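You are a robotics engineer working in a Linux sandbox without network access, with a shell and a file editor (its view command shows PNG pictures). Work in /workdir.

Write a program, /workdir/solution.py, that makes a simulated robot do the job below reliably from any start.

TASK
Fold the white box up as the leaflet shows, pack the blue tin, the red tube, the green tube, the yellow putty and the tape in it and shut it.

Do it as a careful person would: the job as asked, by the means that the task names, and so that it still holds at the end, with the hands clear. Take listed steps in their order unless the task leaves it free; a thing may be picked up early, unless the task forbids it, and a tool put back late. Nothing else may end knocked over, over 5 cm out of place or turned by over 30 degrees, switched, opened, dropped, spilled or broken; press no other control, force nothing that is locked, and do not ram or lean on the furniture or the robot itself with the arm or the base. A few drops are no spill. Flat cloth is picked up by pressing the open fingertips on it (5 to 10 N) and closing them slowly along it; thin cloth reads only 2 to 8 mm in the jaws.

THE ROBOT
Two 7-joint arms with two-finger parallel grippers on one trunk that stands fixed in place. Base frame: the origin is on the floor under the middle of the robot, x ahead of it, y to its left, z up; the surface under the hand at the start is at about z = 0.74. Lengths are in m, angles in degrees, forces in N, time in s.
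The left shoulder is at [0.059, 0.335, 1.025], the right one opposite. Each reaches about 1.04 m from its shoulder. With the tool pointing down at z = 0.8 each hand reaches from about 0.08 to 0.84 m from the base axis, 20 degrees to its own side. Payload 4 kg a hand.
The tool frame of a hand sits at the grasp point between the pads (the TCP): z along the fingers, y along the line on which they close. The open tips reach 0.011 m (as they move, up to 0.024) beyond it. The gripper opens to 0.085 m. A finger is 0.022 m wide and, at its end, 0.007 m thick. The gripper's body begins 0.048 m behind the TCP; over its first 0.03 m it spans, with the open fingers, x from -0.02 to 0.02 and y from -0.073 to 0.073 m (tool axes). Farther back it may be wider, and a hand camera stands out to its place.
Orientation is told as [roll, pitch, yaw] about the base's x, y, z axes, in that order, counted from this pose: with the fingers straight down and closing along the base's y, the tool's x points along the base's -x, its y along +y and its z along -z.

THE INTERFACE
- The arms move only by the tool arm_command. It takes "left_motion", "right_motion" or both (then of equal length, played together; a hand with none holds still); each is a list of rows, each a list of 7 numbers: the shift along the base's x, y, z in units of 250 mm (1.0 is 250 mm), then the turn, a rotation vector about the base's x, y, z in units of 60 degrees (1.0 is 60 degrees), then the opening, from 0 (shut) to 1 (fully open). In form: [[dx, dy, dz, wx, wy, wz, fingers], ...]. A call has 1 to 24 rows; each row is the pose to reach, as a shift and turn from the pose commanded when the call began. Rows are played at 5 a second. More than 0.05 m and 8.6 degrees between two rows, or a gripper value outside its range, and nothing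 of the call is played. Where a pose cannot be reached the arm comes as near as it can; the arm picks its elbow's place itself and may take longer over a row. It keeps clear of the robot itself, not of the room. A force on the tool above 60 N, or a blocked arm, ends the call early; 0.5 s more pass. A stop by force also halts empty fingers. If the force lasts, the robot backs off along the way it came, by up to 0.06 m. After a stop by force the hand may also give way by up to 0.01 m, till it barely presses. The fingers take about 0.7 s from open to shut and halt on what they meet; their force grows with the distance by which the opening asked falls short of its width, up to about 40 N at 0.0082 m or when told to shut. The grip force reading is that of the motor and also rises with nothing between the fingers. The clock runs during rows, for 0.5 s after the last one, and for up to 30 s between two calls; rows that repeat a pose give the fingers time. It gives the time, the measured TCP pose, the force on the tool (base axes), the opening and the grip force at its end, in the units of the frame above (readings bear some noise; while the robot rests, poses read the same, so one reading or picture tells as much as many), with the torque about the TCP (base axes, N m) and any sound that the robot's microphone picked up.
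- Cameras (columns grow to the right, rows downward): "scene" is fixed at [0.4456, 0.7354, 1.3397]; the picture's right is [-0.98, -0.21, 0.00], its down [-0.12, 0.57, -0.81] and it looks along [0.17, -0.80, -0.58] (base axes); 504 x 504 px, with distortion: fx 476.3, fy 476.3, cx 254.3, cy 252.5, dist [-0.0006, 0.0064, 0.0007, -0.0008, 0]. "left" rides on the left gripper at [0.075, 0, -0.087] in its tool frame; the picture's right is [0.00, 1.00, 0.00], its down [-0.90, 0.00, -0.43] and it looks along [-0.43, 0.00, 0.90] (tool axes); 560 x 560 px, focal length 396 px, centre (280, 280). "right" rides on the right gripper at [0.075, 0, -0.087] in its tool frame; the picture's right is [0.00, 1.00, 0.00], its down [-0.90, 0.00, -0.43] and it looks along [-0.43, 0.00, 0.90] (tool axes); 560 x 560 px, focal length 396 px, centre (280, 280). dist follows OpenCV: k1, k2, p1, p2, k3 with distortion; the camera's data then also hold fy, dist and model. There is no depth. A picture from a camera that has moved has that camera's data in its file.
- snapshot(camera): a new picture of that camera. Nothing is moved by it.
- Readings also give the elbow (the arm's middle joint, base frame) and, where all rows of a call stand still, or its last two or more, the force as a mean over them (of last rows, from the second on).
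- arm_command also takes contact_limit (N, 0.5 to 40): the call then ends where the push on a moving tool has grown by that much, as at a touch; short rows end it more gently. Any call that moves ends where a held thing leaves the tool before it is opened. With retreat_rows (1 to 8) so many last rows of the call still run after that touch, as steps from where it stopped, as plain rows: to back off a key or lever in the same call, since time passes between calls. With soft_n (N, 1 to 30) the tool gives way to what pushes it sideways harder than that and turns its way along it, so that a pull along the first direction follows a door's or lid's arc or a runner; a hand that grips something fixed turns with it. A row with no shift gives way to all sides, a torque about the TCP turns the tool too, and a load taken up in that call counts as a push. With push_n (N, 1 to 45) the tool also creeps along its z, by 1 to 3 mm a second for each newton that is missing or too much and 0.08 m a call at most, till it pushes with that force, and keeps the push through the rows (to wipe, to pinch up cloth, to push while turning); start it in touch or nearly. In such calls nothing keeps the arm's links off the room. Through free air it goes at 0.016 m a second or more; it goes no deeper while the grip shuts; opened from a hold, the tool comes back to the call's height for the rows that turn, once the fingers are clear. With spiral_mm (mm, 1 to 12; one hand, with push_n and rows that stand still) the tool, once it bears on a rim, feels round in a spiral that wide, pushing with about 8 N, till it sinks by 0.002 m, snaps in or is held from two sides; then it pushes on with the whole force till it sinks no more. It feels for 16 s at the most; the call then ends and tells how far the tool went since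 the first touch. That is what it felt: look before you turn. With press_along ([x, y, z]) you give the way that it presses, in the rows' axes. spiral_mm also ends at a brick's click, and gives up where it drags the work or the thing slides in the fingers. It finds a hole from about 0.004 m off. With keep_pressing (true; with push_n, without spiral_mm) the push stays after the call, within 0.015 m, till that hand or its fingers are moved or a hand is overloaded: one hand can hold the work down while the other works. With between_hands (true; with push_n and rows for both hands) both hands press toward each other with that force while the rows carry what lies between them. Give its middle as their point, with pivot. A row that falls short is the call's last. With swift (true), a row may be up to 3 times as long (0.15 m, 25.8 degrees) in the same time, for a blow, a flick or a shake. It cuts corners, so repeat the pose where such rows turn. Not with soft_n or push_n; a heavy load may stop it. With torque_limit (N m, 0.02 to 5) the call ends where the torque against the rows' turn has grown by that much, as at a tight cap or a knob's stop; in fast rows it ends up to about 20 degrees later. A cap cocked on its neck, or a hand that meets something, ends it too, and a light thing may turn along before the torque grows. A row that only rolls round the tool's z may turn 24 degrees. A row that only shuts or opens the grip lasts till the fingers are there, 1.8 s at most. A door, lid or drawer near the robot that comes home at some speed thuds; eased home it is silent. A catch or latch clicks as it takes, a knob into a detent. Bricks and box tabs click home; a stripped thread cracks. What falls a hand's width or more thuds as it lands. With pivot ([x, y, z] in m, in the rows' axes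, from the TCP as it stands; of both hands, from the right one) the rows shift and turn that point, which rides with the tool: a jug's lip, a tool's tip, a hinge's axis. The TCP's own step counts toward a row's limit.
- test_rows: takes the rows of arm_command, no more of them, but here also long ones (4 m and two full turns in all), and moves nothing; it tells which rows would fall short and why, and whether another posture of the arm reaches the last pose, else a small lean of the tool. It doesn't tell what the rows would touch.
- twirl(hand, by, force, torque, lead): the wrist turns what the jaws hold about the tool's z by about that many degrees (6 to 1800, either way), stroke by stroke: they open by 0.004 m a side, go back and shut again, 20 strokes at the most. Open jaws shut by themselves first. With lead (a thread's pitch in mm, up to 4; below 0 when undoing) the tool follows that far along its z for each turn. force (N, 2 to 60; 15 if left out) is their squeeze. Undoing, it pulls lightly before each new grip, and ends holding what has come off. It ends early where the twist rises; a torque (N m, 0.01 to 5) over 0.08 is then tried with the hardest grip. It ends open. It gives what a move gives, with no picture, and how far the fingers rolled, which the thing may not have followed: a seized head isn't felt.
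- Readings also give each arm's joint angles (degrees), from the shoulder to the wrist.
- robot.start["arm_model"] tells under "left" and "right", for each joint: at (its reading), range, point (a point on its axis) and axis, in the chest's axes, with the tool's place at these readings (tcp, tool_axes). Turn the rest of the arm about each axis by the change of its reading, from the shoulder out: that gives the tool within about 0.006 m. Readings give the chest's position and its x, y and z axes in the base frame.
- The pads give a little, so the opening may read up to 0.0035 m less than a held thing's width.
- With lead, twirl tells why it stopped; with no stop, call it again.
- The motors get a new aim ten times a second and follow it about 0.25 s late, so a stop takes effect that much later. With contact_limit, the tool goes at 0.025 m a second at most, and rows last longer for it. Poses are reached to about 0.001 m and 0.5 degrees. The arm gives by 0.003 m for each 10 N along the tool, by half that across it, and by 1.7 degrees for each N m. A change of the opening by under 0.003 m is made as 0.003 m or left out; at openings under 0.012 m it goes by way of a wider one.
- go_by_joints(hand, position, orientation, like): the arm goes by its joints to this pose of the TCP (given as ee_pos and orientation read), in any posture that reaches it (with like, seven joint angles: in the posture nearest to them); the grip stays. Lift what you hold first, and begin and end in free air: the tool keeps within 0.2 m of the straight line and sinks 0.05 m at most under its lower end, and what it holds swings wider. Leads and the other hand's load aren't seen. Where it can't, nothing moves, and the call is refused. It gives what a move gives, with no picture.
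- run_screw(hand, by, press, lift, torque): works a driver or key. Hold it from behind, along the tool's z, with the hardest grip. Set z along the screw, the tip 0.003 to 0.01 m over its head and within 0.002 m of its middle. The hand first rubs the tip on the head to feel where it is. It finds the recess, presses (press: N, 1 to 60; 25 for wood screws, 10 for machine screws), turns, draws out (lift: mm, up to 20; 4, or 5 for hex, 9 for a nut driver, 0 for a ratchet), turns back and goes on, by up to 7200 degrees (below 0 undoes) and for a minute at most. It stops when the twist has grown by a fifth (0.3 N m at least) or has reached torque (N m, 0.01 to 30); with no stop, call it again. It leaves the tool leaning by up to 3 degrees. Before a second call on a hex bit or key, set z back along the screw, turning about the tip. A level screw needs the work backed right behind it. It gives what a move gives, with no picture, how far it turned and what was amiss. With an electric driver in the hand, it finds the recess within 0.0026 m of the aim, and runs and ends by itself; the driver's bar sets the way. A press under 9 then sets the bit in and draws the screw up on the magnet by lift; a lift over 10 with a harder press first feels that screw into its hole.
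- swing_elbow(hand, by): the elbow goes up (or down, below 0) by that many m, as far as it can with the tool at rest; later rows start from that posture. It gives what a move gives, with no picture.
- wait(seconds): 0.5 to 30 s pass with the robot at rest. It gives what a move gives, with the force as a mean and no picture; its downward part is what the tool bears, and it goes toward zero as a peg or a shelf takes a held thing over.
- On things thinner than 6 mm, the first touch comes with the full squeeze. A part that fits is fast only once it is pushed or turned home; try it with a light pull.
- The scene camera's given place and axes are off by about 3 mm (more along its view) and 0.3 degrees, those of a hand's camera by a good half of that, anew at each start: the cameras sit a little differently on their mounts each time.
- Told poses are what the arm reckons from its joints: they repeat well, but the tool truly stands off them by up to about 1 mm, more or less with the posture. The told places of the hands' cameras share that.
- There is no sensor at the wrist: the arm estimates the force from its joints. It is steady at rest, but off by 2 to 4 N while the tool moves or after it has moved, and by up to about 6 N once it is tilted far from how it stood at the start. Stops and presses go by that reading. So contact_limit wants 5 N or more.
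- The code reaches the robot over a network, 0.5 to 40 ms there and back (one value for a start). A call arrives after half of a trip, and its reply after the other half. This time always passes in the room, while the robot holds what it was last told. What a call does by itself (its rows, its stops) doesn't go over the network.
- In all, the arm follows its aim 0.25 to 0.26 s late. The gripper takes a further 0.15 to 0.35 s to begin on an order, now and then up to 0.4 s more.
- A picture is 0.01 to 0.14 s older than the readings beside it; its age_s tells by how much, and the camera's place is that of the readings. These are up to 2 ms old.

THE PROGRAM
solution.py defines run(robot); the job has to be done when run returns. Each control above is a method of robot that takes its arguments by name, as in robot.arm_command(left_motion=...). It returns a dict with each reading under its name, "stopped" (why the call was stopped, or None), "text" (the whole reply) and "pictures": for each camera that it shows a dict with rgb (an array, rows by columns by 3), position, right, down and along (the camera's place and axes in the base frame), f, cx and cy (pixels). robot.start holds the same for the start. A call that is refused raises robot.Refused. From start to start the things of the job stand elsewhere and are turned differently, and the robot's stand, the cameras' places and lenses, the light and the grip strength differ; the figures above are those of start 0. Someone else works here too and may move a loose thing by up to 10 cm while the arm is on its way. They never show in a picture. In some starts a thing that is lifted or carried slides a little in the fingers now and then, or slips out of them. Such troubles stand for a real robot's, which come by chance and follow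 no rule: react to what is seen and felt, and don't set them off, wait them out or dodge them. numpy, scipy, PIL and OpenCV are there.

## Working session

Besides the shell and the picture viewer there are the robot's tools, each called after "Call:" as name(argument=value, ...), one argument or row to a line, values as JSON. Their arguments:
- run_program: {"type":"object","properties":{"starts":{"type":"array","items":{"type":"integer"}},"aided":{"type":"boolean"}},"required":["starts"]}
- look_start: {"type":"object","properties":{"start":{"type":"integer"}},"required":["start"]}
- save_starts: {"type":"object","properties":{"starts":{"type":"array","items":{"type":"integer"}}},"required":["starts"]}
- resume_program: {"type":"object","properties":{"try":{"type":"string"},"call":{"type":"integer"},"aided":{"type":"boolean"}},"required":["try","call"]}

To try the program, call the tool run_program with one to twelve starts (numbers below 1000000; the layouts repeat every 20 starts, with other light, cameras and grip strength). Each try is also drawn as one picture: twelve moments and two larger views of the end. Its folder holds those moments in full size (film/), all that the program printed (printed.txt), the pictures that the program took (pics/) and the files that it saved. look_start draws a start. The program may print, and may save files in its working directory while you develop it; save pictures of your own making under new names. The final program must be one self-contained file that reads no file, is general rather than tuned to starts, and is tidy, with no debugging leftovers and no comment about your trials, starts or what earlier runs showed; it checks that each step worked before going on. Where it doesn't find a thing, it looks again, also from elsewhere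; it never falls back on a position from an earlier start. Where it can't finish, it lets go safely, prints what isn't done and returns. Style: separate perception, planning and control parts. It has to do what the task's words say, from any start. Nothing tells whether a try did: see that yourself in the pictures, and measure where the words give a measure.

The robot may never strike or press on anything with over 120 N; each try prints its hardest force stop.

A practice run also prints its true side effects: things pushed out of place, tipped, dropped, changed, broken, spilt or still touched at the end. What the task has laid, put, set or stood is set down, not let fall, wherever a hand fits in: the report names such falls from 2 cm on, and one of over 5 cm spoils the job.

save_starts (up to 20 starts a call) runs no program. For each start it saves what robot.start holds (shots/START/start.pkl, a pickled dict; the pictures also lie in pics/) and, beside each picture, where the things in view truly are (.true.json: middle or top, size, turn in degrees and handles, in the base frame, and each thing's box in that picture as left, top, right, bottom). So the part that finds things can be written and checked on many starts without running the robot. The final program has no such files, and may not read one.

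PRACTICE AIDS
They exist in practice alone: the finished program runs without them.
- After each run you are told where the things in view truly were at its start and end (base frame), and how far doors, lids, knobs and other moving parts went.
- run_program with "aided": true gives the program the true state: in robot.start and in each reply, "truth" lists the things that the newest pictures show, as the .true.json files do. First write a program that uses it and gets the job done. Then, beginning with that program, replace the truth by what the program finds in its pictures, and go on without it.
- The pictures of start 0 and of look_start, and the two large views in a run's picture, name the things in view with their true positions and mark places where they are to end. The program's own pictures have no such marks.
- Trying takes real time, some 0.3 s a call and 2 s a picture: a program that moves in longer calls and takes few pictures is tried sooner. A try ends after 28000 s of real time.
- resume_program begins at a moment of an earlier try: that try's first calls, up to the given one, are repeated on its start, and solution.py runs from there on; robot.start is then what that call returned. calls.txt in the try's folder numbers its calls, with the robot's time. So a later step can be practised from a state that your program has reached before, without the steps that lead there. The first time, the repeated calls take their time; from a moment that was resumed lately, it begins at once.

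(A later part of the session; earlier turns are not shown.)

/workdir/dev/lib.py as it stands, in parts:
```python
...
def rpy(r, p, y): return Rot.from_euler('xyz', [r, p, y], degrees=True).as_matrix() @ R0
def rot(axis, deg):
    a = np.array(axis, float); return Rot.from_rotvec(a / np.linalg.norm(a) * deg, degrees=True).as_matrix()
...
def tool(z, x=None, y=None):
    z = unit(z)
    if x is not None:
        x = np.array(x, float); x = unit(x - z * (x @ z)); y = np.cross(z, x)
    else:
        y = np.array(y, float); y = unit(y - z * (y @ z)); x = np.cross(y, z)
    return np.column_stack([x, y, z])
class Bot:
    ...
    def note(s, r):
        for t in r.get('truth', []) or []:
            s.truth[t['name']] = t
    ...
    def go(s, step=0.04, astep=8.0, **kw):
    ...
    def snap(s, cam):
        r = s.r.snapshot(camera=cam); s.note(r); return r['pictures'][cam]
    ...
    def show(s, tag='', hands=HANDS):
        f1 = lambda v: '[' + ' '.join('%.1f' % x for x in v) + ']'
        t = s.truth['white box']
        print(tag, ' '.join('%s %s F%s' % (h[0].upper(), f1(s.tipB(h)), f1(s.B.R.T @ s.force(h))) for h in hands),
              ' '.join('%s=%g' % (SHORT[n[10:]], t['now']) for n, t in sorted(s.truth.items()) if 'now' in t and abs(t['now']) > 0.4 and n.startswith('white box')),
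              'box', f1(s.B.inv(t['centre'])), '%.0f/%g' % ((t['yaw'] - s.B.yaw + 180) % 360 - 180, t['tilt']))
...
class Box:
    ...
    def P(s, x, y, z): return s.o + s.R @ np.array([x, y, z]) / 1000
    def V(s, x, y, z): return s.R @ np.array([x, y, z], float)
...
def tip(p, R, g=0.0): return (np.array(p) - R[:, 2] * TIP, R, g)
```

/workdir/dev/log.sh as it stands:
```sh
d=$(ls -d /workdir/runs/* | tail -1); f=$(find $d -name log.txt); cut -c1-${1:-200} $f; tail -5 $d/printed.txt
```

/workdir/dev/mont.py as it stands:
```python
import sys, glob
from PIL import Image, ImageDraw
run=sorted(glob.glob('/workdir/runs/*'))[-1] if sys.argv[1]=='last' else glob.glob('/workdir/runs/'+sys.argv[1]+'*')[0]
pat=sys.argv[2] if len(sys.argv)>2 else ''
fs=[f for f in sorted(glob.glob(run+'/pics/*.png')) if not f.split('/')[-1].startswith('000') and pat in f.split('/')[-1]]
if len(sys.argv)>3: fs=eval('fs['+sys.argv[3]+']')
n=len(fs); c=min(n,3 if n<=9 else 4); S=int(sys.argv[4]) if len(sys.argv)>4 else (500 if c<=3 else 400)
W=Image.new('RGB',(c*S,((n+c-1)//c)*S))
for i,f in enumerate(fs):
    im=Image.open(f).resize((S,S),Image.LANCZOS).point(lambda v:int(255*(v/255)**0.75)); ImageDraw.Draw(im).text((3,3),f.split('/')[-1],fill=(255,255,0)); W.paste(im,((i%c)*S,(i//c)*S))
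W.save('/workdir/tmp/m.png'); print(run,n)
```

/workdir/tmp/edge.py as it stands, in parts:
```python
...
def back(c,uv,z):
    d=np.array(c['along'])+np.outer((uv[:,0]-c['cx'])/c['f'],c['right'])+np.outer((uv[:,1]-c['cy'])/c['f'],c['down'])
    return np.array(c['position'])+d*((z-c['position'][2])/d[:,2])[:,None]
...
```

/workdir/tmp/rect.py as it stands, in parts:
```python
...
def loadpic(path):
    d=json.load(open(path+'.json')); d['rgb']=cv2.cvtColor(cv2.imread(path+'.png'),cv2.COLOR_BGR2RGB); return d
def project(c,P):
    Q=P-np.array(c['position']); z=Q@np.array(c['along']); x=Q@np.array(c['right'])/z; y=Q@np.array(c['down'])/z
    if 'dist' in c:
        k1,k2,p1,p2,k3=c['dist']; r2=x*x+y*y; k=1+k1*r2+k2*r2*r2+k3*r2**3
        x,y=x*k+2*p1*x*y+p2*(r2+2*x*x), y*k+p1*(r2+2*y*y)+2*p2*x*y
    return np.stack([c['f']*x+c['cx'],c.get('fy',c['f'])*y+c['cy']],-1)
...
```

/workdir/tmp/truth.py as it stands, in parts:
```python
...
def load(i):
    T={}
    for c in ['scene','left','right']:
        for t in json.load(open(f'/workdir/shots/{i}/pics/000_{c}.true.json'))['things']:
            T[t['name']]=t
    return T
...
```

Call:
resume_program(
  try="005_start9",
  call=6,
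  aided=true,
)

```text
start 9: the program ran to its end; ended at 98 s after 35 calls; force stops 0; side effects: kit box is still touched; picture: runs/011_start9/film.png
truly, at the start (base frame, m): white box middle [0.435, 0.039, 0.741], turned -179.0 degrees; blue tin middle [0.528, 0.34, 0.749], turned 142.0 degrees; white box inside top [0.435, 0.037, 0.742], turned -179.0 degrees; red tube middle [0.368, 0.287, 0.748], turned 13.0 degrees; green tube middle [0.438, -0.324, 0.748], turned 13.0 degrees; yellow putty middle [0.602, -0.139, 0.748], turned 39.0 degrees; tape middle [0.603, -0.275, 0.749], turned 103.0 degrees; white box left lid wing middle [0.535, -0.158, 0.741], turned to 0.0 degrees (shut 90.0, open 0.0); white box lid middle [0.439, -0.157, 0.741], turned to 0.0 degrees (shut 90.0, open 0.0); white box lid flap middle [0.441, -0.248, 0.741], turned to 0.0 degrees (shut 90.0, open 0.0); white box left back ear middle [0.542, -0.059, 0.741], turned to 0.0 degrees (shut 90.0, open 0.0); white box inner wall middle [0.432, 0.192, 0.741], turned to -0.0 degrees (shut 90.0, open 0.0); white box back wall middle [0.437, -0.061, 0.741], turned to -0.0 degrees (shut 90.0, open 0.0); white box left front ear middle [0.539, 0.142, 0.741], turned to -0.0 degrees (shut 90.0, open 0.0); white box wall top middle [0.433, 0.166, 0.741], turned to -0.0 degrees (shut 90.0, open 0.0); white box front wall middle [0.433, 0.139, 0.741], turned to -0.0 degrees (shut 90.0, open 0.0)
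truly, at the end (base frame, m): white box middle [0.377, 0.032, 0.741], turned -174.0 degrees; blue tin middle [0.528, 0.34, 0.749], turned 142.0 degrees; white box inside top [0.377, 0.03, 0.742], turned -174.0 degrees; red tube middle [0.368, 0.287, 0.748], turned 13.0 degrees; green tube middle [0.438, -0.324, 0.748], turned 13.0 degrees; yellow putty middle [0.602, -0.139, 0.748], turned 39.0 degrees; tape middle [0.603, -0.275, 0.749], turned 103.0 degrees; white box front wall middle [0.367, 0.131, 0.741], turned to 0.0 degrees (shut 90.0, open 0.0); white box right side middle [0.272, 0.021, 0.741], turned to 0.2 degrees (shut 90.0, open 0.0); white box wall top middle [0.364, 0.158, 0.741], turned to 0.0 degrees (shut 90.0, open 0.0); white box inner wall middle [0.361, 0.185, 0.741], turned to 0.0 degrees (shut 90.0, open 0.0); white box right back ear middle [0.282, -0.078, 0.742], turned to 0.5 degrees (shut 90.0, open 0.0); white box left front ear middle [0.471, 0.144, 0.741], turned to 0.2 degrees (shut 90.0, open 0.0); white box left side middle [0.482, 0.042, 0.741], turned to 0.3 degrees (shut 90.0, open 0.0); white box right front ear middle [0.262, 0.122, 0.741], turned to 0.2 degrees (shut 90.0, open 0.0); white box back wall middle [0.387, -0.068, 0.741], turned to 0.0 degrees (shut 90.0, open 0.0)
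truly, parts that move: white box left lid wing turns from 90 (shut) to 0 (open) degrees: 0 at the start, 0 to 0 on the way, 0 at the end; white box lid turns from 90 (shut) to 0 (open) degrees: 0 at the start, 0 to 0 on the way, -0 at the end; white box lid flap turns from 90 (shut) to 0 (open) degrees: 0 at the start, 0 to 0 on the way, 0 at the end; white box left back ear turns from 90 (shut) to 0 (open) degrees: 0 at the start, 0 to 0.4 on the way, 0.4 at the end; white box inner wall turns from 90 (shut) to 0 (open) degrees: -0 at the start, -0 to -0 on the way, 0 at the end; white box back wall turns from 90 (shut) to 0 (open) degrees: -0 at the start, -0 to -0 on the way, 0 at the end; white box left front ear turns from 90 (shut) to 0 (open) degrees: -0 at the start, -0 to 0.2 on the way, 0.2 at the end; white box wall top turns from 90 (shut) to 0 (open) degrees: -0 at the start, -0 to -0 on the way, 0 at the end
```

```bash
cd /workdir; dev/log.sh | grep -v touch; python3 dev/mont.py last
```

```text
 L [-40.4 50.3 4.0] F[1.5 -1.5 8.5] R [200.1 140.8 79.6] F[-1.5 0.7 -0.9]  box [0.0 1.0 1.0] 0/0
 L [45.8 50.8 4.2] F[-3.1 0.8 7.1] R [200.0 140.9 79.6] F[-1.0 0.7 -0.3]  box [67.1 5.8 1.0] 2/0
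 L [50.0 49.8 18.9] F[-0.1 0.3 -0.6] R [200.0 140.9 79.6] F[-1.0 0.7 -0.3]  box [69.1 5.8 1.0] 2/0
 L [-20.0 -50.3 4.8] F[2.6 -2.8 17.4] R [135.6 130.2 79.6] F[-0.5 0.6 0.1]  box [0.0 0.0 1.0] 0/0
to 10 R [124.5 30.6 -3.4] F[12.7 3.0 -9.7] RBE=0.5 RS=11.7 box [-9.0 -0.5 1.0] 2/0
  free R [124.5 30.6 -7.5] F[15.7 4.7 2.0] RBE=0.5 RS=6.6 box [-10.0 -0.5 1.0] 2/0
to 20 R [119.8 31.1 5.4] F[7.2 3.2 -3.5] RBE=0.5 RS=6.7 box [-11.0 -0.4 1.0] 2/0
  free R [120.4 31.2 0.7] F[10.6 8.0 22.7] RBE=0.5 RS=0.8 box [-11.0 -0.4 1.0] 2/0
to 30 R [118.0 31.3 12.1] F[7.1 4.2 -3.8] RBE=0.5 RS=14.4 box [-11.0 0.6 1.0] 3/0
  free R [120.4 31.1 0.5] F[10.6 8.2 23.9] RBE=0.5 RS=0.6 box [-11.0 0.6 1.0] 3/0
to 45 R [109.4 30.8 21.4] F[1.7 0.4 -3.1] RBE=0.5 box [-12.0 0.6 1.0] 3/0
  free R [118.2 30.2 2.1] F[6.7 5.1 24.4] RBE=0.5 box [-12.0 0.6 1.0] 3/0
to 60 R [103.2 30.2 28.4] F[0.8 1.1 -2.2] RBE=0.5 box [-12.0 0.6 1.0] 3/0
  free R [118.3 30.1 2.1] F[6.9 4.2 23.7] RBE=0.5 box [-12.0 0.6 1.0] 3/0
to 75 R [95.1 30.5 33.7] F[1.2 0.4 -1.7] RBE=0.5 box [-12.0 0.6 1.0] 3/0
  free R [116.9 30.4 3.4] F[-0.5 2.0 5.6] RBE=0.5 box [-12.0 0.6 1.0] 3/0
to 90 R [86.2 30.3 36.0] F[2.1 0.6 -2.6] RBE=0.5 box [-11.0 0.6 1.0] 3/0
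  free R [115.3 31.1 10.9] F[1.5 1.3 -0.4] RBE=0.5 box [-11.0 0.6 1.0] 3/0
to 105 R [75.0 30.9 38.1] F[2.4 0.6 -0.7] RBE=0.5 box [-11.0 0.6 1.0] 3/0
  free R [112.7 30.7 20.4] F[-0.2 1.7 -1.3] RBE=0.5 box [-11.0 0.6 1.0] 3/0
to 120 R [64.9 31.2 37.4] F[2.4 1.9 -1.8] RBE=0.5 box [-11.0 0.6 1.0] 3/0
  free R [107.4 30.4 29.6] F[0.6 1.7 -0.4] RBE=0.5 box [-11.0 0.6 1.0] 3/0
to 135 R [55.9 30.6 31.1] F[1.6 0.8 -1.4] RBE=0.5 box [-11.0 0.6 1.0] 3/0
  free R [99.3 31.0 36.0] F[-0.4 1.6 -0.7] RBE=0.5 box [-11.0 0.6 1.0] 3/0
to 150 R [48.3 31.1 23.9] F[2.4 0.1 -1.2] RBE=0.5 box [-11.0 0.6 1.0] 3/0
  free R [89.3 30.9 39.4] F[-0.0 1.8 -1.1] RBE=0.5 box [-11.0 0.6 1.0] 3/0
wait L [-23.5 -49.6 5.0] F[-0.4 0.5 14.7] R [89.4 30.8 39.5] F[-0.0 1.5 -1.2] RBE=0.5 box [-11.0 0.6 1.0] 3/0
/workdir/runs/011_start9 5
```

```bash
cd /workdir; cat > dev/e1.py <<'E'
def run(robot):
    b = Bot(robot); B = b.B = Box(b.truth['white box'])
    RL = rpy(0, 0, 0)
    b.go(left=[tip(B.P(-40, -50, 20), b.R['left']), tip(B.P(-60, 55, 20), RL), tip(B.P(-60, 55, 5), RL)], right=[tip(B.P(150, 40, 30), b.R['right']), tip(B.P(200, 240, 80), b.R['right'])])
    b.go(left=[tip(B.P(-60, 55, -1), RL)], step=0.002); b.show()
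    for x in (-30, 0, 30):
        b.go(left=[tip(B.P(x, 55, -1), RL)], step=0.01); b.show()
    b.go(left=[tip(B.P(30, 55, 20), RL)], step=0.01); b.show()
    B = b.B = Box(b.truth['white box'])
    RL = rpy(-40, 0, 0)
    b.go(left=[tip(B.P(-20, -50, 20), RL), tip(B.P(-20, -50, 6), RL)])
    b.go(left=[tip(B.P(-20, -50, 0), RL)], step=0.002); b.show()
    ex, ey = B.V(1, 0, 0), B.V(0, 1, 0)
    def pose(a, r=48):
        sig = max(35 - max(a - 20, 0) * 0.6, 0)
        R = rot(ex, 25) @ rot(ey, sig) @ tool(B.V(0, 0, -1), x=B.V(1, 0, 0))
        C = B.P(81.2 + r * np.cos(np.radians(a)), 30, 0.8 + r * np.sin(np.radians(a)))
        s = 0.012
        return tip(C + R[:, 0] * 0.011 + R[:, 2] * s, R)
    p = pose(-3, 60)
    b.go(right=[(p[0] + [0, 0, 0.05], p[1]), p, pose(-2, 47)]); b.snap('right'); b.snap('scene'); b.snap('left'); b.show()
    cur = 0
    for a in (10, 20, 30, 45, 60, 75, 90, 105, 120, 135, 150):
        b.go(right=[pose(x, 47 if x < 60 else 47 - min(x - 60, 30) / 5) for x in np.arange(cur, a + .1, 5)]); b.show('to %d' % a, ['right'])
        b.go(right=[pose(x, 47 if x < 60 else 47 - min(x - 60, 30) / 5) for x in np.arange(a, max(-6, a - 66), -5)]); b.show('  free', ['right']); cur = max(-5, a - 65)
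    b.last = robot.wait(seconds=10); b.note(b.last); b.show('wait')
    b.snap('scene'); b.snap('right')
E
cat dev/lib.py dev/e1.py > solution.py
```

```text
(no output)
```

Call:
resume_program(
  try="005_start9",
  call=6,
  aided=true,
)

```text
start 9: the program ran to its end; ended at 100 s after 37 calls; force stops 1, the hardest at 60 N; side effects: kit box is still touched; picture: runs/012_start9/film.png
truly, at the start (base frame, m): white box middle [0.435, 0.039, 0.741], turned -179.0 degrees; blue tin middle [0.528, 0.34, 0.749], turned 142.0 degrees; white box inside top [0.435, 0.037, 0.742], turned -179.0 degrees; red tube middle [0.368, 0.287, 0.748], turned 13.0 degrees; green tube middle [0.438, -0.324, 0.748], turned 13.0 degrees; yellow putty middle [0.602, -0.139, 0.748], turned 39.0 degrees; tape middle [0.603, -0.275, 0.749], turned 103.0 degrees; white box left lid wing middle [0.535, -0.158, 0.741], turned to 0.0 degrees (shut 90.0, open 0.0); white box lid middle [0.439, -0.157, 0.741], turned to 0.0 degrees (shut 90.0, open 0.0); white box lid flap middle [0.441, -0.248, 0.741], turned to 0.0 degrees (shut 90.0, open 0.0); white box left back ear middle [0.542, -0.059, 0.741], turned to 0.0 degrees (shut 90.0, open 0.0); white box inner wall middle [0.432, 0.192, 0.741], turned to -0.0 degrees (shut 90.0, open 0.0); white box back wall middle [0.437, -0.061, 0.741], turned to -0.0 degrees (shut 90.0, open 0.0); white box left front ear middle [0.539, 0.142, 0.741], turned to -0.0 degrees (shut 90.0, open 0.0); white box wall top middle [0.433, 0.166, 0.741], turned to -0.0 degrees (shut 90.0, open 0.0); white box front wall middle [0.433, 0.139, 0.741], turned to -0.0 degrees (shut 90.0, open 0.0)
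truly, at the end (base frame, m): white box middle [0.376, 0.036, 0.741], turned -176.0 degrees; blue tin middle [0.528, 0.34, 0.749], turned 142.0 degrees; white box inside top [0.376, 0.034, 0.742], turned -176.0 degrees; red tube middle [0.368, 0.287, 0.748], turned 13.0 degrees; green tube middle [0.438, -0.324, 0.748], turned 13.0 degrees; yellow putty middle [0.602, -0.139, 0.748], turned 39.0 degrees; tape middle [0.603, -0.275, 0.749], turned 103.0 degrees; white box right side middle [0.29, 0.03, 0.765], turned to 78.7 degrees (shut 90.0, open 0.0); white box front wall middle [0.37, 0.135, 0.741], turned to 0.2 degrees (shut 90.0, open 0.0); white box wall top middle [0.368, 0.163, 0.741], turned to -0.1 degrees (shut 90.0, open 0.0); white box right back ear middle [0.295, -0.069, 0.764], turned to -4.7 degrees (shut 90.0, open 0.0); white box inner wall middle [0.366, 0.189, 0.741], turned to -0.1 degrees (shut 90.0, open 0.0); white box left front ear middle [0.475, 0.144, 0.742], turned to 0.3 degrees (shut 90.0, open 0.0); white box right front ear middle [0.282, 0.132, 0.764], turned to -4.7 degrees (shut 90.0, open 0.0); white box left side middle [0.482, 0.042, 0.741], turned to 0.5 degrees (shut 90.0, open 0.0); white box back wall middle [0.383, -0.064, 0.741], turned to 0.0 degrees (shut 90.0, open 0.0)
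truly, parts that move: white box left lid wing turns from 90 (shut) to 0 (open) degrees: 0 at the start, 0 to 0 on the way, 0 at the end; white box lid turns from 90 (shut) to 0 (open) degrees: 0 at the start, 0 to 0 on the way, -0 at the end; white box lid flap turns from 90 (shut) to 0 (open) degrees: 0 at the start, 0 to 0 on the way, 0 at the end; white box left back ear turns from 90 (shut) to 0 (open) degrees: 0 at the start, 0 to 0.2 on the way, 0.2 at the end; white box inner wall turns from 90 (shut) to 0 (open) degrees: -0 at the start, -0.1 to -0 on the way, -0.1 at the end; white box back wall turns from 90 (shut) to 0 (open) degrees: -0 at the start, -0.6 to 0.1 on the way, 0 at the end; white box left front ear turns from 90 (shut) to 0 (open) degrees: -0 at the start, -0 to 0.4 on the way, 0.3 at the end; white box wall top turns from 90 (shut) to 0 (open) degrees: -0 at the start, -0.1 to -0 on the way, -0.1 at the end
```

```bash
cd /workdir; dev/log.sh | grep -v touch; python3 dev/mont.py last
```

```text
 L [-60.2 55.4 2.3] F[1.4 -1.5 8.3] R [199.8 240.2 79.7] F[-0.6 -1.0 -1.3]  box [0.0 1.0 1.0] 0/0
 L [-33.5 55.7 2.4] F[-3.7 -0.5 8.2] R [199.8 240.2 79.7] F[-1.0 -1.0 -1.5]  box [20.0 1.7 1.0] 0/0
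 L [-3.7 56.0 2.3] F[-4.0 0.1 8.4] R [199.8 240.3 79.7] F[-1.2 -0.7 -1.5]  box [44.0 2.2 1.0] 0/0
 L [26.7 56.4 2.4] F[-3.8 0.2 8.2] R [199.7 240.2 79.7] F[-1.9 -0.5 -1.5]  box [67.1 2.8 1.0] 1/0
 L [30.7 55.3 18.7] F[-0.5 0.0 -0.2] R [199.6 240.3 79.7] F[-1.9 -0.4 -1.5]  box [68.1 2.8 1.0] 0/0
 L [-19.1 -50.0 5.0] F[2.0 -0.9 15.7] R [131.8 237.5 79.7] F[0.4 0.2 -1.1]  box [0.0 0.0 1.0] 0/0
 L [-19.3 -49.9 5.0] F[1.7 -0.7 15.7] R [130.9 37.6 -15.9] F[4.1 1.4 -1.8] RS=1 box [0.0 0.0 1.0] 1/0
to 10 R [129.8 37.6 -6.4] F[1.0 0.7 -6.5] RS=12.6 box [0.0 0.0 1.0] 1/0
  free R [129.5 36.8 -17.3] F[0.7 0.6 -1.2] RS=1.9 box [0.0 0.0 1.0] 1/0
to 20 R [128.3 37.3 1.8] F[1.7 1.9 -5.3] BW=-0.6 RS=21 box [0.0 0.0 2.0] 1/0
  free R [129.4 37.6 -18.1] F[0.2 0.9 0.2] RS=6.8 box [0.0 0.0 1.0] 1/0
to 30 R [126.1 37.1 10.0] F[2.8 2.6 -3.6] RS=31.2 box [-1.0 0.0 1.0] 1/0
  free R [129.6 37.4 -17.7] F[-0.9 0.8 -1.0] RS=12.1 box [-1.0 0.0 1.0] 1/0
to 45 R [121.5 36.9 20.3] F[2.6 1.3 -2.9] RS=44.6 box [-1.0 0.0 1.0] 1/0
  free R [130.2 37.2 -18.1] F[-0.9 0.5 -1.0] RS=19.5 box [-1.0 0.0 1.0] 1/0
to 60 R [115.0 36.2 29.5] F[3.3 1.1 -2.4] RS=57.8 box [-1.0 0.0 1.0] 1/0
  free R [129.7 37.5 -17.9] F[0.0 2.0 0.1] RS=26.6 box [-1.0 0.0 1.0] 1/0
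to 75 R [104.1 35.1 33.1] F[3.1 -1.1 0.3] RS=73.9 box [-2.0 0.0 1.0] 1/0
  free R [129.6 37.3 -5.6] F[-0.8 0.1 -0.3] RS=35.4 box [-2.0 0.0 1.0] 1/0
to 90 R [92.4 35.1 31.0] F[2.4 -0.8 -0.8] RS=88.7 box [-2.0 0.0 1.0] 1/0
  free R [126.2 37.3 6.2] F[0.2 1.3 -0.4] RS=43 box [-2.0 0.0 1.0] 1/0
to 105 R [81.7 35.2 30.1] F[3.7 0.0 0.7] RS=107.8 box [-2.0 0.0 1.0] 1/0
  free R [122.4 36.9 17.3] F[-1.4 -0.2 -1.5] RS=53.3 box [-2.0 1.0 1.0] 1/0
to 120 R [72.6 35.3 25.1] F[2.6 0.3 0.5] RS=127.7 box [-2.0 1.0 1.0] 1/0
  free R [115.1 36.7 26.3] F[-0.1 0.6 -0.5] RS=64.2 box [-2.0 1.0 1.0] 1/0
to 135 R [66.5 35.3 21.0] F[8.3 2.0 6.2] RBE=-7.5 RFE=-7.6 RS=140.7 box [-2.0 1.0 1.0] 1/0
  free R [105.8 36.1 31.5] F[-1.5 -0.4 -1.5] RBE=-1.2 RFE=-1.1 RS=73.1 box [-2.0 1.0 1.0] 1/0
   !! stops so far: 1, the hardest at 60 N / stopped in row 17 (left hand): the force on the tool passed its limit at 60 N (the readings are from after the stop); the commanded pose is now the measure
to 150 R [63.4 34.8 21.9] F[-0.2 -0.2 3.3] LS=0.5 RBE=-6.8 RFE=-6.7 RS=138.2 box [-6.0 -0.9 1.0] 2/0
   !! stops so far: 1, the hardest at 60 N
  free R [97.0 35.9 30.0] F[-2.8 -0.3 -2.4] LS=0.5 RBE=-4.7 RFE=-4.7 RS=78.8 box [-9.0 -0.8 1.0] 3/0
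wait L [-21.2 -49.8 5.8] F[0.2 0.6 2.1] R [96.9 35.9 30.1] F[-3.0 -0.7 -2.3] LS=0.5 RBE=-4.7 RFE=-4.7 RS=78.7 box [-9.0 -0.8 1.0] 3/0
/workdir/runs/012_start9 5
```

```bash
cd /workdir
sed -n 28,38p runs/012*/calls.txt
cat > dev/e1.py <<'E'
def run(robot):
    b = Bot(robot); B = b.B = Box(b.truth['white box']); b.show()
    RL = b.R['left']
    b.go(left=[tip(B.P(-20, -50, 30), RL), tip(B.P(-60, -100, 30), RL), tip(B.P(-60, -100, 6), RL), tip(B.P(-60, -100, 0), RL)], step=0.01); b.show()
    ex, ey = B.V(1, 0, 0), B.V(0, 1, 0)
    R = rot(ex, 25) @ tool(B.V(0, 0, -1), x=B.V(1, 0, 0))
    def pose(a, r=38):
        C = B.P(81.2 + r * np.cos(np.radians(a)) + 1 * np.sin(np.radians(a)), 30, 0.8 + r * np.sin(np.radians(a)) - np.cos(np.radians(a)))
        return tip(C + R[:, 0] * 0.011 + [0, 0, 0.002], R)
    def cyc(a, wait=0):
        b.go(right=[pose(x) for x in np.linspace(60, a, 12)] + [pose(a)]); b.show('to %d' % a, ['right'])
        if wait: b.last = robot.wait(seconds=wait)
        b.go(right=[pose(x) for x in np.linspace(a, 55, 12)]); b.show('  free', ['right'])
    cyc(125); cyc(125); cyc(125, 30); cyc(125)
    for a in (145, 155, 165, 172, 178): cyc(a)
    b.snap('scene'); b.snap('right'); b.show()
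E
cat dev/lib.py dev/e1.py > solution.py
```

```text
28 45.9 s arm_command
29 49.8 s arm_command
30 53.1 s arm_command
31 57.0 s arm_command
32 60.3 s arm_command
33 64.2 s arm_command
34 67.5 s arm_command
35 71.4 s arm_command
36 74.7 s arm_command
37 78.6 s arm_command
38 81.9 s arm_command
```

Call:
resume_program(
  try="012_start9",
  call=34,
  aided=true,
)

```text
start 9: the program ran to its end; ended at 156 s after 22 calls; force stops 0; side effects: kit box front is still touched; picture: runs/013_start9/film.png
truly, at the start (base frame, m): white box middle [0.435, 0.039, 0.741], turned -179.0 degrees; blue tin middle [0.528, 0.34, 0.749], turned 142.0 degrees; white box inside top [0.435, 0.037, 0.742], turned -179.0 degrees; red tube middle [0.368, 0.287, 0.748], turned 13.0 degrees; green tube middle [0.438, -0.324, 0.748], turned 13.0 degrees; yellow putty middle [0.602, -0.139, 0.748], turned 39.0 degrees; tape middle [0.603, -0.275, 0.749], turned 103.0 degrees; white box left lid wing middle [0.535, -0.158, 0.741], turned to 0.0 degrees (shut 90.0, open 0.0); white box lid middle [0.439, -0.157, 0.741], turned to 0.0 degrees (shut 90.0, open 0.0); white box lid flap middle [0.441, -0.248, 0.741], turned to 0.0 degrees (shut 90.0, open 0.0); white box left back ear middle [0.542, -0.059, 0.741], turned to 0.0 degrees (shut 90.0, open 0.0); white box inner wall middle [0.432, 0.192, 0.741], turned to -0.0 degrees (shut 90.0, open 0.0); white box back wall middle [0.437, -0.061, 0.741], turned to -0.0 degrees (shut 90.0, open 0.0); white box left front ear middle [0.539, 0.142, 0.741], turned to -0.0 degrees (shut 90.0, open 0.0); white box wall top middle [0.433, 0.166, 0.741], turned to -0.0 degrees (shut 90.0, open 0.0); white box front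 wall middle [0.433, 0.139, 0.741], turned to -0.0 degrees (shut 90.0, open 0.0)
truly, at the end (base frame, m): white box middle [0.37, 0.034, 0.741], turned -177.0 degrees; blue tin middle [0.528, 0.34, 0.749], turned 142.0 degrees; red tube middle [0.368, 0.287, 0.748], turned 13.0 degrees; green tube middle [0.438, -0.324, 0.748], turned 13.0 degrees; yellow putty middle [0.602, -0.139, 0.748], turned 39.0 degrees; white box right side middle [0.288, 0.03, 0.766], turned to 87.0 degrees (shut 90.0, open 0.0); white box left front ear middle [0.471, 0.14, 0.741], turned to 0.4 degrees (shut 90.0, open 0.0); white box wall top middle [0.364, 0.161, 0.741], turned to 1.4 degrees (shut 90.0, open 0.0); white box front wall middle [0.366, 0.134, 0.741], turned to -0.2 degrees (shut 90.0, open 0.0); white box inner wall middle [0.363, 0.187, 0.742], turned to -0.0 degrees (shut 90.0, open 0.0); white box right back ear middle [0.288, -0.069, 0.765], turned to -9.6 degrees (shut 90.0, open 0.0); white box left side middle [0.476, 0.038, 0.741], turned to 0.2 degrees (shut 90.0, open 0.0); white box back wall middle [0.375, -0.066, 0.741], turned to 0.1 degrees (shut 90.0, open 0.0); white box right lid wing middle [0.283, -0.169, 0.741], turned to 0.1 degrees (shut 90.0, open 0.0); white box lid middle [0.379, -0.162, 0.741], turned to -0.2 degrees (shut 90.0, open 0.0); white box left back ear middle [0.48, -0.061, 0.741], turned to 0.2 degrees (shut 90.0, open 0.0)
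truly, parts that move: white box left lid wing turns from 90 (shut) to 0 (open) degrees: 0 at the start, 0 to 0 on the way, 0 at the end; white box lid turns from 90 (shut) to 0 (open) degrees: 0 at the start, -0.2 to 0 on the way, -0.2 at the end; white box lid flap turns from 90 (shut) to 0 (open) degrees: 0 at the start, 0 to 0 on the way, 0 at the end; white box left back ear turns from 90 (shut) to 0 (open) degrees: 0 at the start, 0 to 0.2 on the way, 0.2 at the end; white box inner wall turns from 90 (shut) to 0 (open) degrees: -0 at the start, -0 to -0 on the way, -0 at the end; white box back wall turns from 90 (shut) to 0 (open) degrees: -0 at the start, -0.6 to 0.2 on the way, 0.1 at the end; white box left front ear turns from 90 (shut) to 0 (open) degrees: -0 at the start, -0 to 0.5 on the way, 0.4 at the end; white box wall top turns from 90 (shut) to 0 (open) degrees: -0 at the start, -0 to 1.4 on the way, 1.4 at the end
```

```bash
cd /workdir; dev/log.sh | grep -v touch; python3 dev/mont.py last '' -2: 700
```

```text
 L [-19.1 -49.8 5.1] F[0.6 -0.0 15.3] R [125.0 34.0 17.3] F[-1.4 -0.2 -1.5] RS=53.3 box [0.0 0.0 1.0] 0/0
 L [-59.7 -100.9 4.6] F[2.2 -3.9 28.8] R [125.3 33.8 17.6] F[-1.3 -0.2 -1.6] RS=53.3 WT=1.3 box [-0.0 -1.0 1.0] 0/0
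to 125 R [71.0 30.5 34.6] F[2.2 -0.2 -1.0] LFE=0.5 RS=123.8 WT=1.4 box [0.0 0.0 1.0] 0/0
  free R [114.5 30.4 32.9] F[-1.7 0.5 -0.6] LFE=0.5 RS=63.1 WT=1.4 box [0.0 0.0 1.0] 0/0
to 125 R [71.4 29.9 34.6] F[2.1 0.7 1.0] LFE=0.5 RS=123.3 WT=1.4 box [0.0 0.0 1.0] 0/0
  free R [115.5 29.8 32.6] F[-2.2 -0.6 -1.5] LFE=0.5 RS=65.9 WT=1.4 box [0.0 0.0 1.0] 0/0
to 125 R [71.7 29.7 35.0] F[1.1 -0.6 -0.2] LFE=0.5 RS=122.8 WT=1.4 box [0.0 0.0 1.0] 1/0
  free R [114.9 30.5 32.8] F[-2.4 -0.9 -1.3] RS=71.8 WT=1.4 box [-1.0 0.0 1.0] 1/0
to 125 R [71.8 29.6 34.7] F[1.4 -1.0 0.6] RS=122.3 WT=1.4 box [-1.0 0.0 1.0] 1/0
  free R [115.2 30.5 32.8] F[-2.5 -0.8 -1.0] RS=71.8 WT=1.4 box [-1.0 0.0 1.0] 1/0
to 145 R [62.7 29.9 26.9] F[3.2 0.3 3.9] RBE=-2.9 RFE=-3.9 RS=139.8 WT=1.4 box [-1.0 0.0 1.0] 1/0
  free R [115.0 30.2 33.3] F[-1.8 -0.6 0.5] RBE=-1 RFE=-1 RS=76.4 WT=1.4 box [-1.0 0.0 1.0] 1/0
to 155 R [60.8 29.7 24.3] F[7.6 2.9 10.7] RBE=-7.3 RFE=-8.1 RS=143.7 WT=1.4 box [-1.0 0.0 1.0] 1/0
  free R [115.1 30.0 32.8] F[-1.3 0.5 -1.9] RBE=-0.8 RFE=-0.9 RS=80.1 WT=1.4 box [-1.0 0.0 1.0] 1/0
to 165 R [59.6 29.7 22.8] F[8.6 3.0 22.0] RBE=-10.7 RFE=-11.6 RS=146 WT=1.4 box [-1.0 0.0 1.0] 1/0
  free R [115.5 29.7 33.1] F[-1.4 0.4 -1.5] RBE=-3.3 RFE=-3.5 RS=82.9 WT=1.4 box [-1.0 0.0 1.0] 1/0
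to 172 R [58.9 29.3 21.4] F[11.8 4.9 25.5] RBE=-16.6 RFE=-17 RS=148.2 WT=1.4 box [-1.0 0.0 1.0] 1/0
  free R [115.3 30.1 33.4] F[-2.7 -1.4 -0.9] RBE=-7.1 RFE=-7 RS=85.2 WT=1.4 box [-1.0 0.0 1.0] 1/0
to 178 R [58.8 29.2 20.2] F[10.9 6.9 32.4] RBE=-21 RFE=-20.9 RS=150 WT=1.4 box [-1.0 0.0 1.0] 1/0
  free R [114.8 29.6 32.9] F[-2.5 -1.1 0.0] RBE=-9.6 RFE=-9.6 RS=87 WT=1.4 box [-1.0 0.0 1.0] 1/0
 L [-60.8 -99.9 4.7] F[1.0 -2.2 28.5] R [114.8 29.6 32.9] F[-2.5 -1.1 0.0] RBE=-9.6 RFE=-9.6 RS=87 WT=1.4 box [-1.0 0.0 1.0] 1/0
/workdir/runs/013_start9 2
```

View /workdir/tmp/m.png

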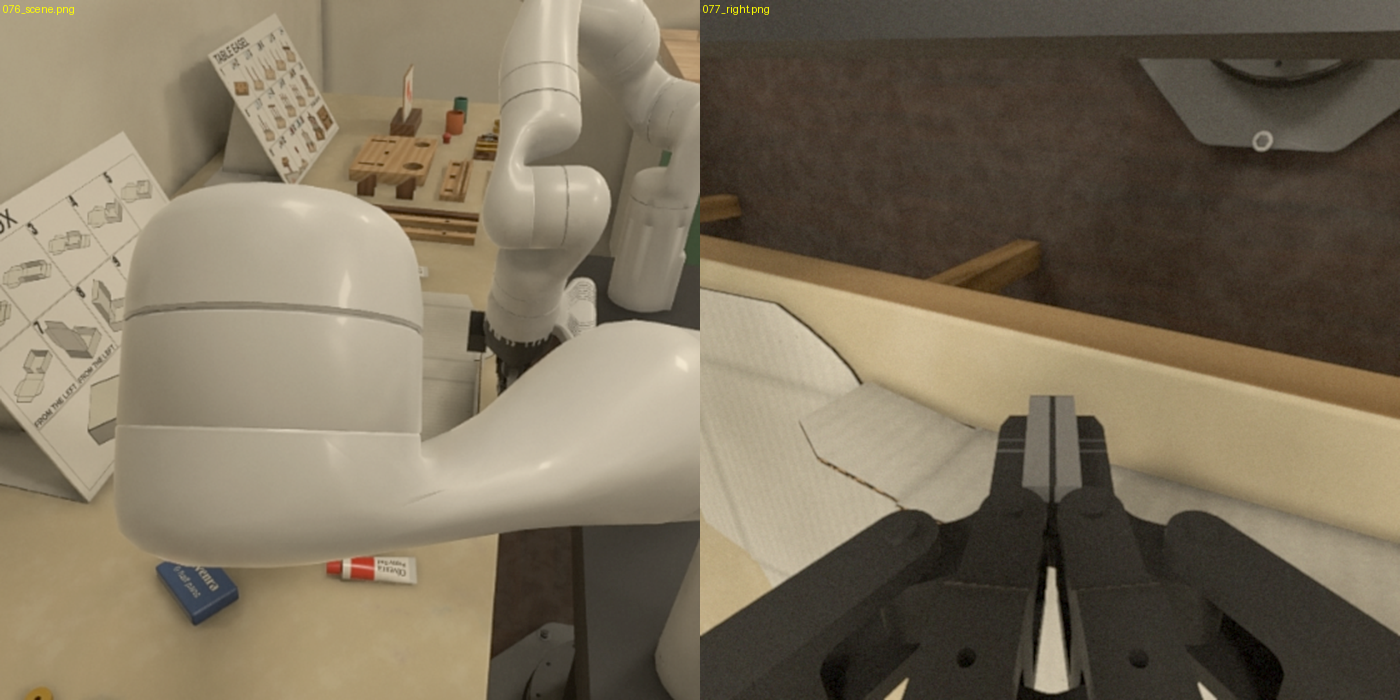

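```bash
cd /workdir; cat > tmp/plat.py <<'E'
import sys; sys.path.insert(0,'tmp')
from rect import *
import pickle
W=[]
for i in (1,6,13):
    c=pickle.load(open(f'shots/{i}/start.pkl','rb'))['pictures']['scene']
    im=(255*(c['rgb']/255.)**0.5).astype(np.uint8).copy()
    for x,z,col in ((0.15,0.74,(255,0,0)),(0.12,0.74,(0,255,0)),(0.18,0.74,(0,0,255))):
        for p in project(c,np.array([[x,y,z] for y in np.arange(-.45,.46,0.05)])): cv2.circle(im,(int(p[0]),int(p[1])),1,col,-1)
    W.append(im)
c=loadpic('runs/003_start9/pics/009_right'); im=(255*(c['rgb']/255.)**0.5).astype(np.uint8).copy()
for x,z,col in ((0.15,0.74,(255,0,0)),(0.12,0.74,(0,255,0)),(0.18,0.74,(0,0,255))):
    for p in project(c,np.array([[x,y,z] for y in np.arange(-.15,.1,0.02)])): cv2.circle(im,(int(p[0]),int(p[1])),1,col,-1)
W.append(cv2.resize(im,(504,504)))
cv2.imwrite('tmp/m.png',np.hstack(W)[...,::-1])
E
python3 tmp/plat.py
```

```text
(no output)
```

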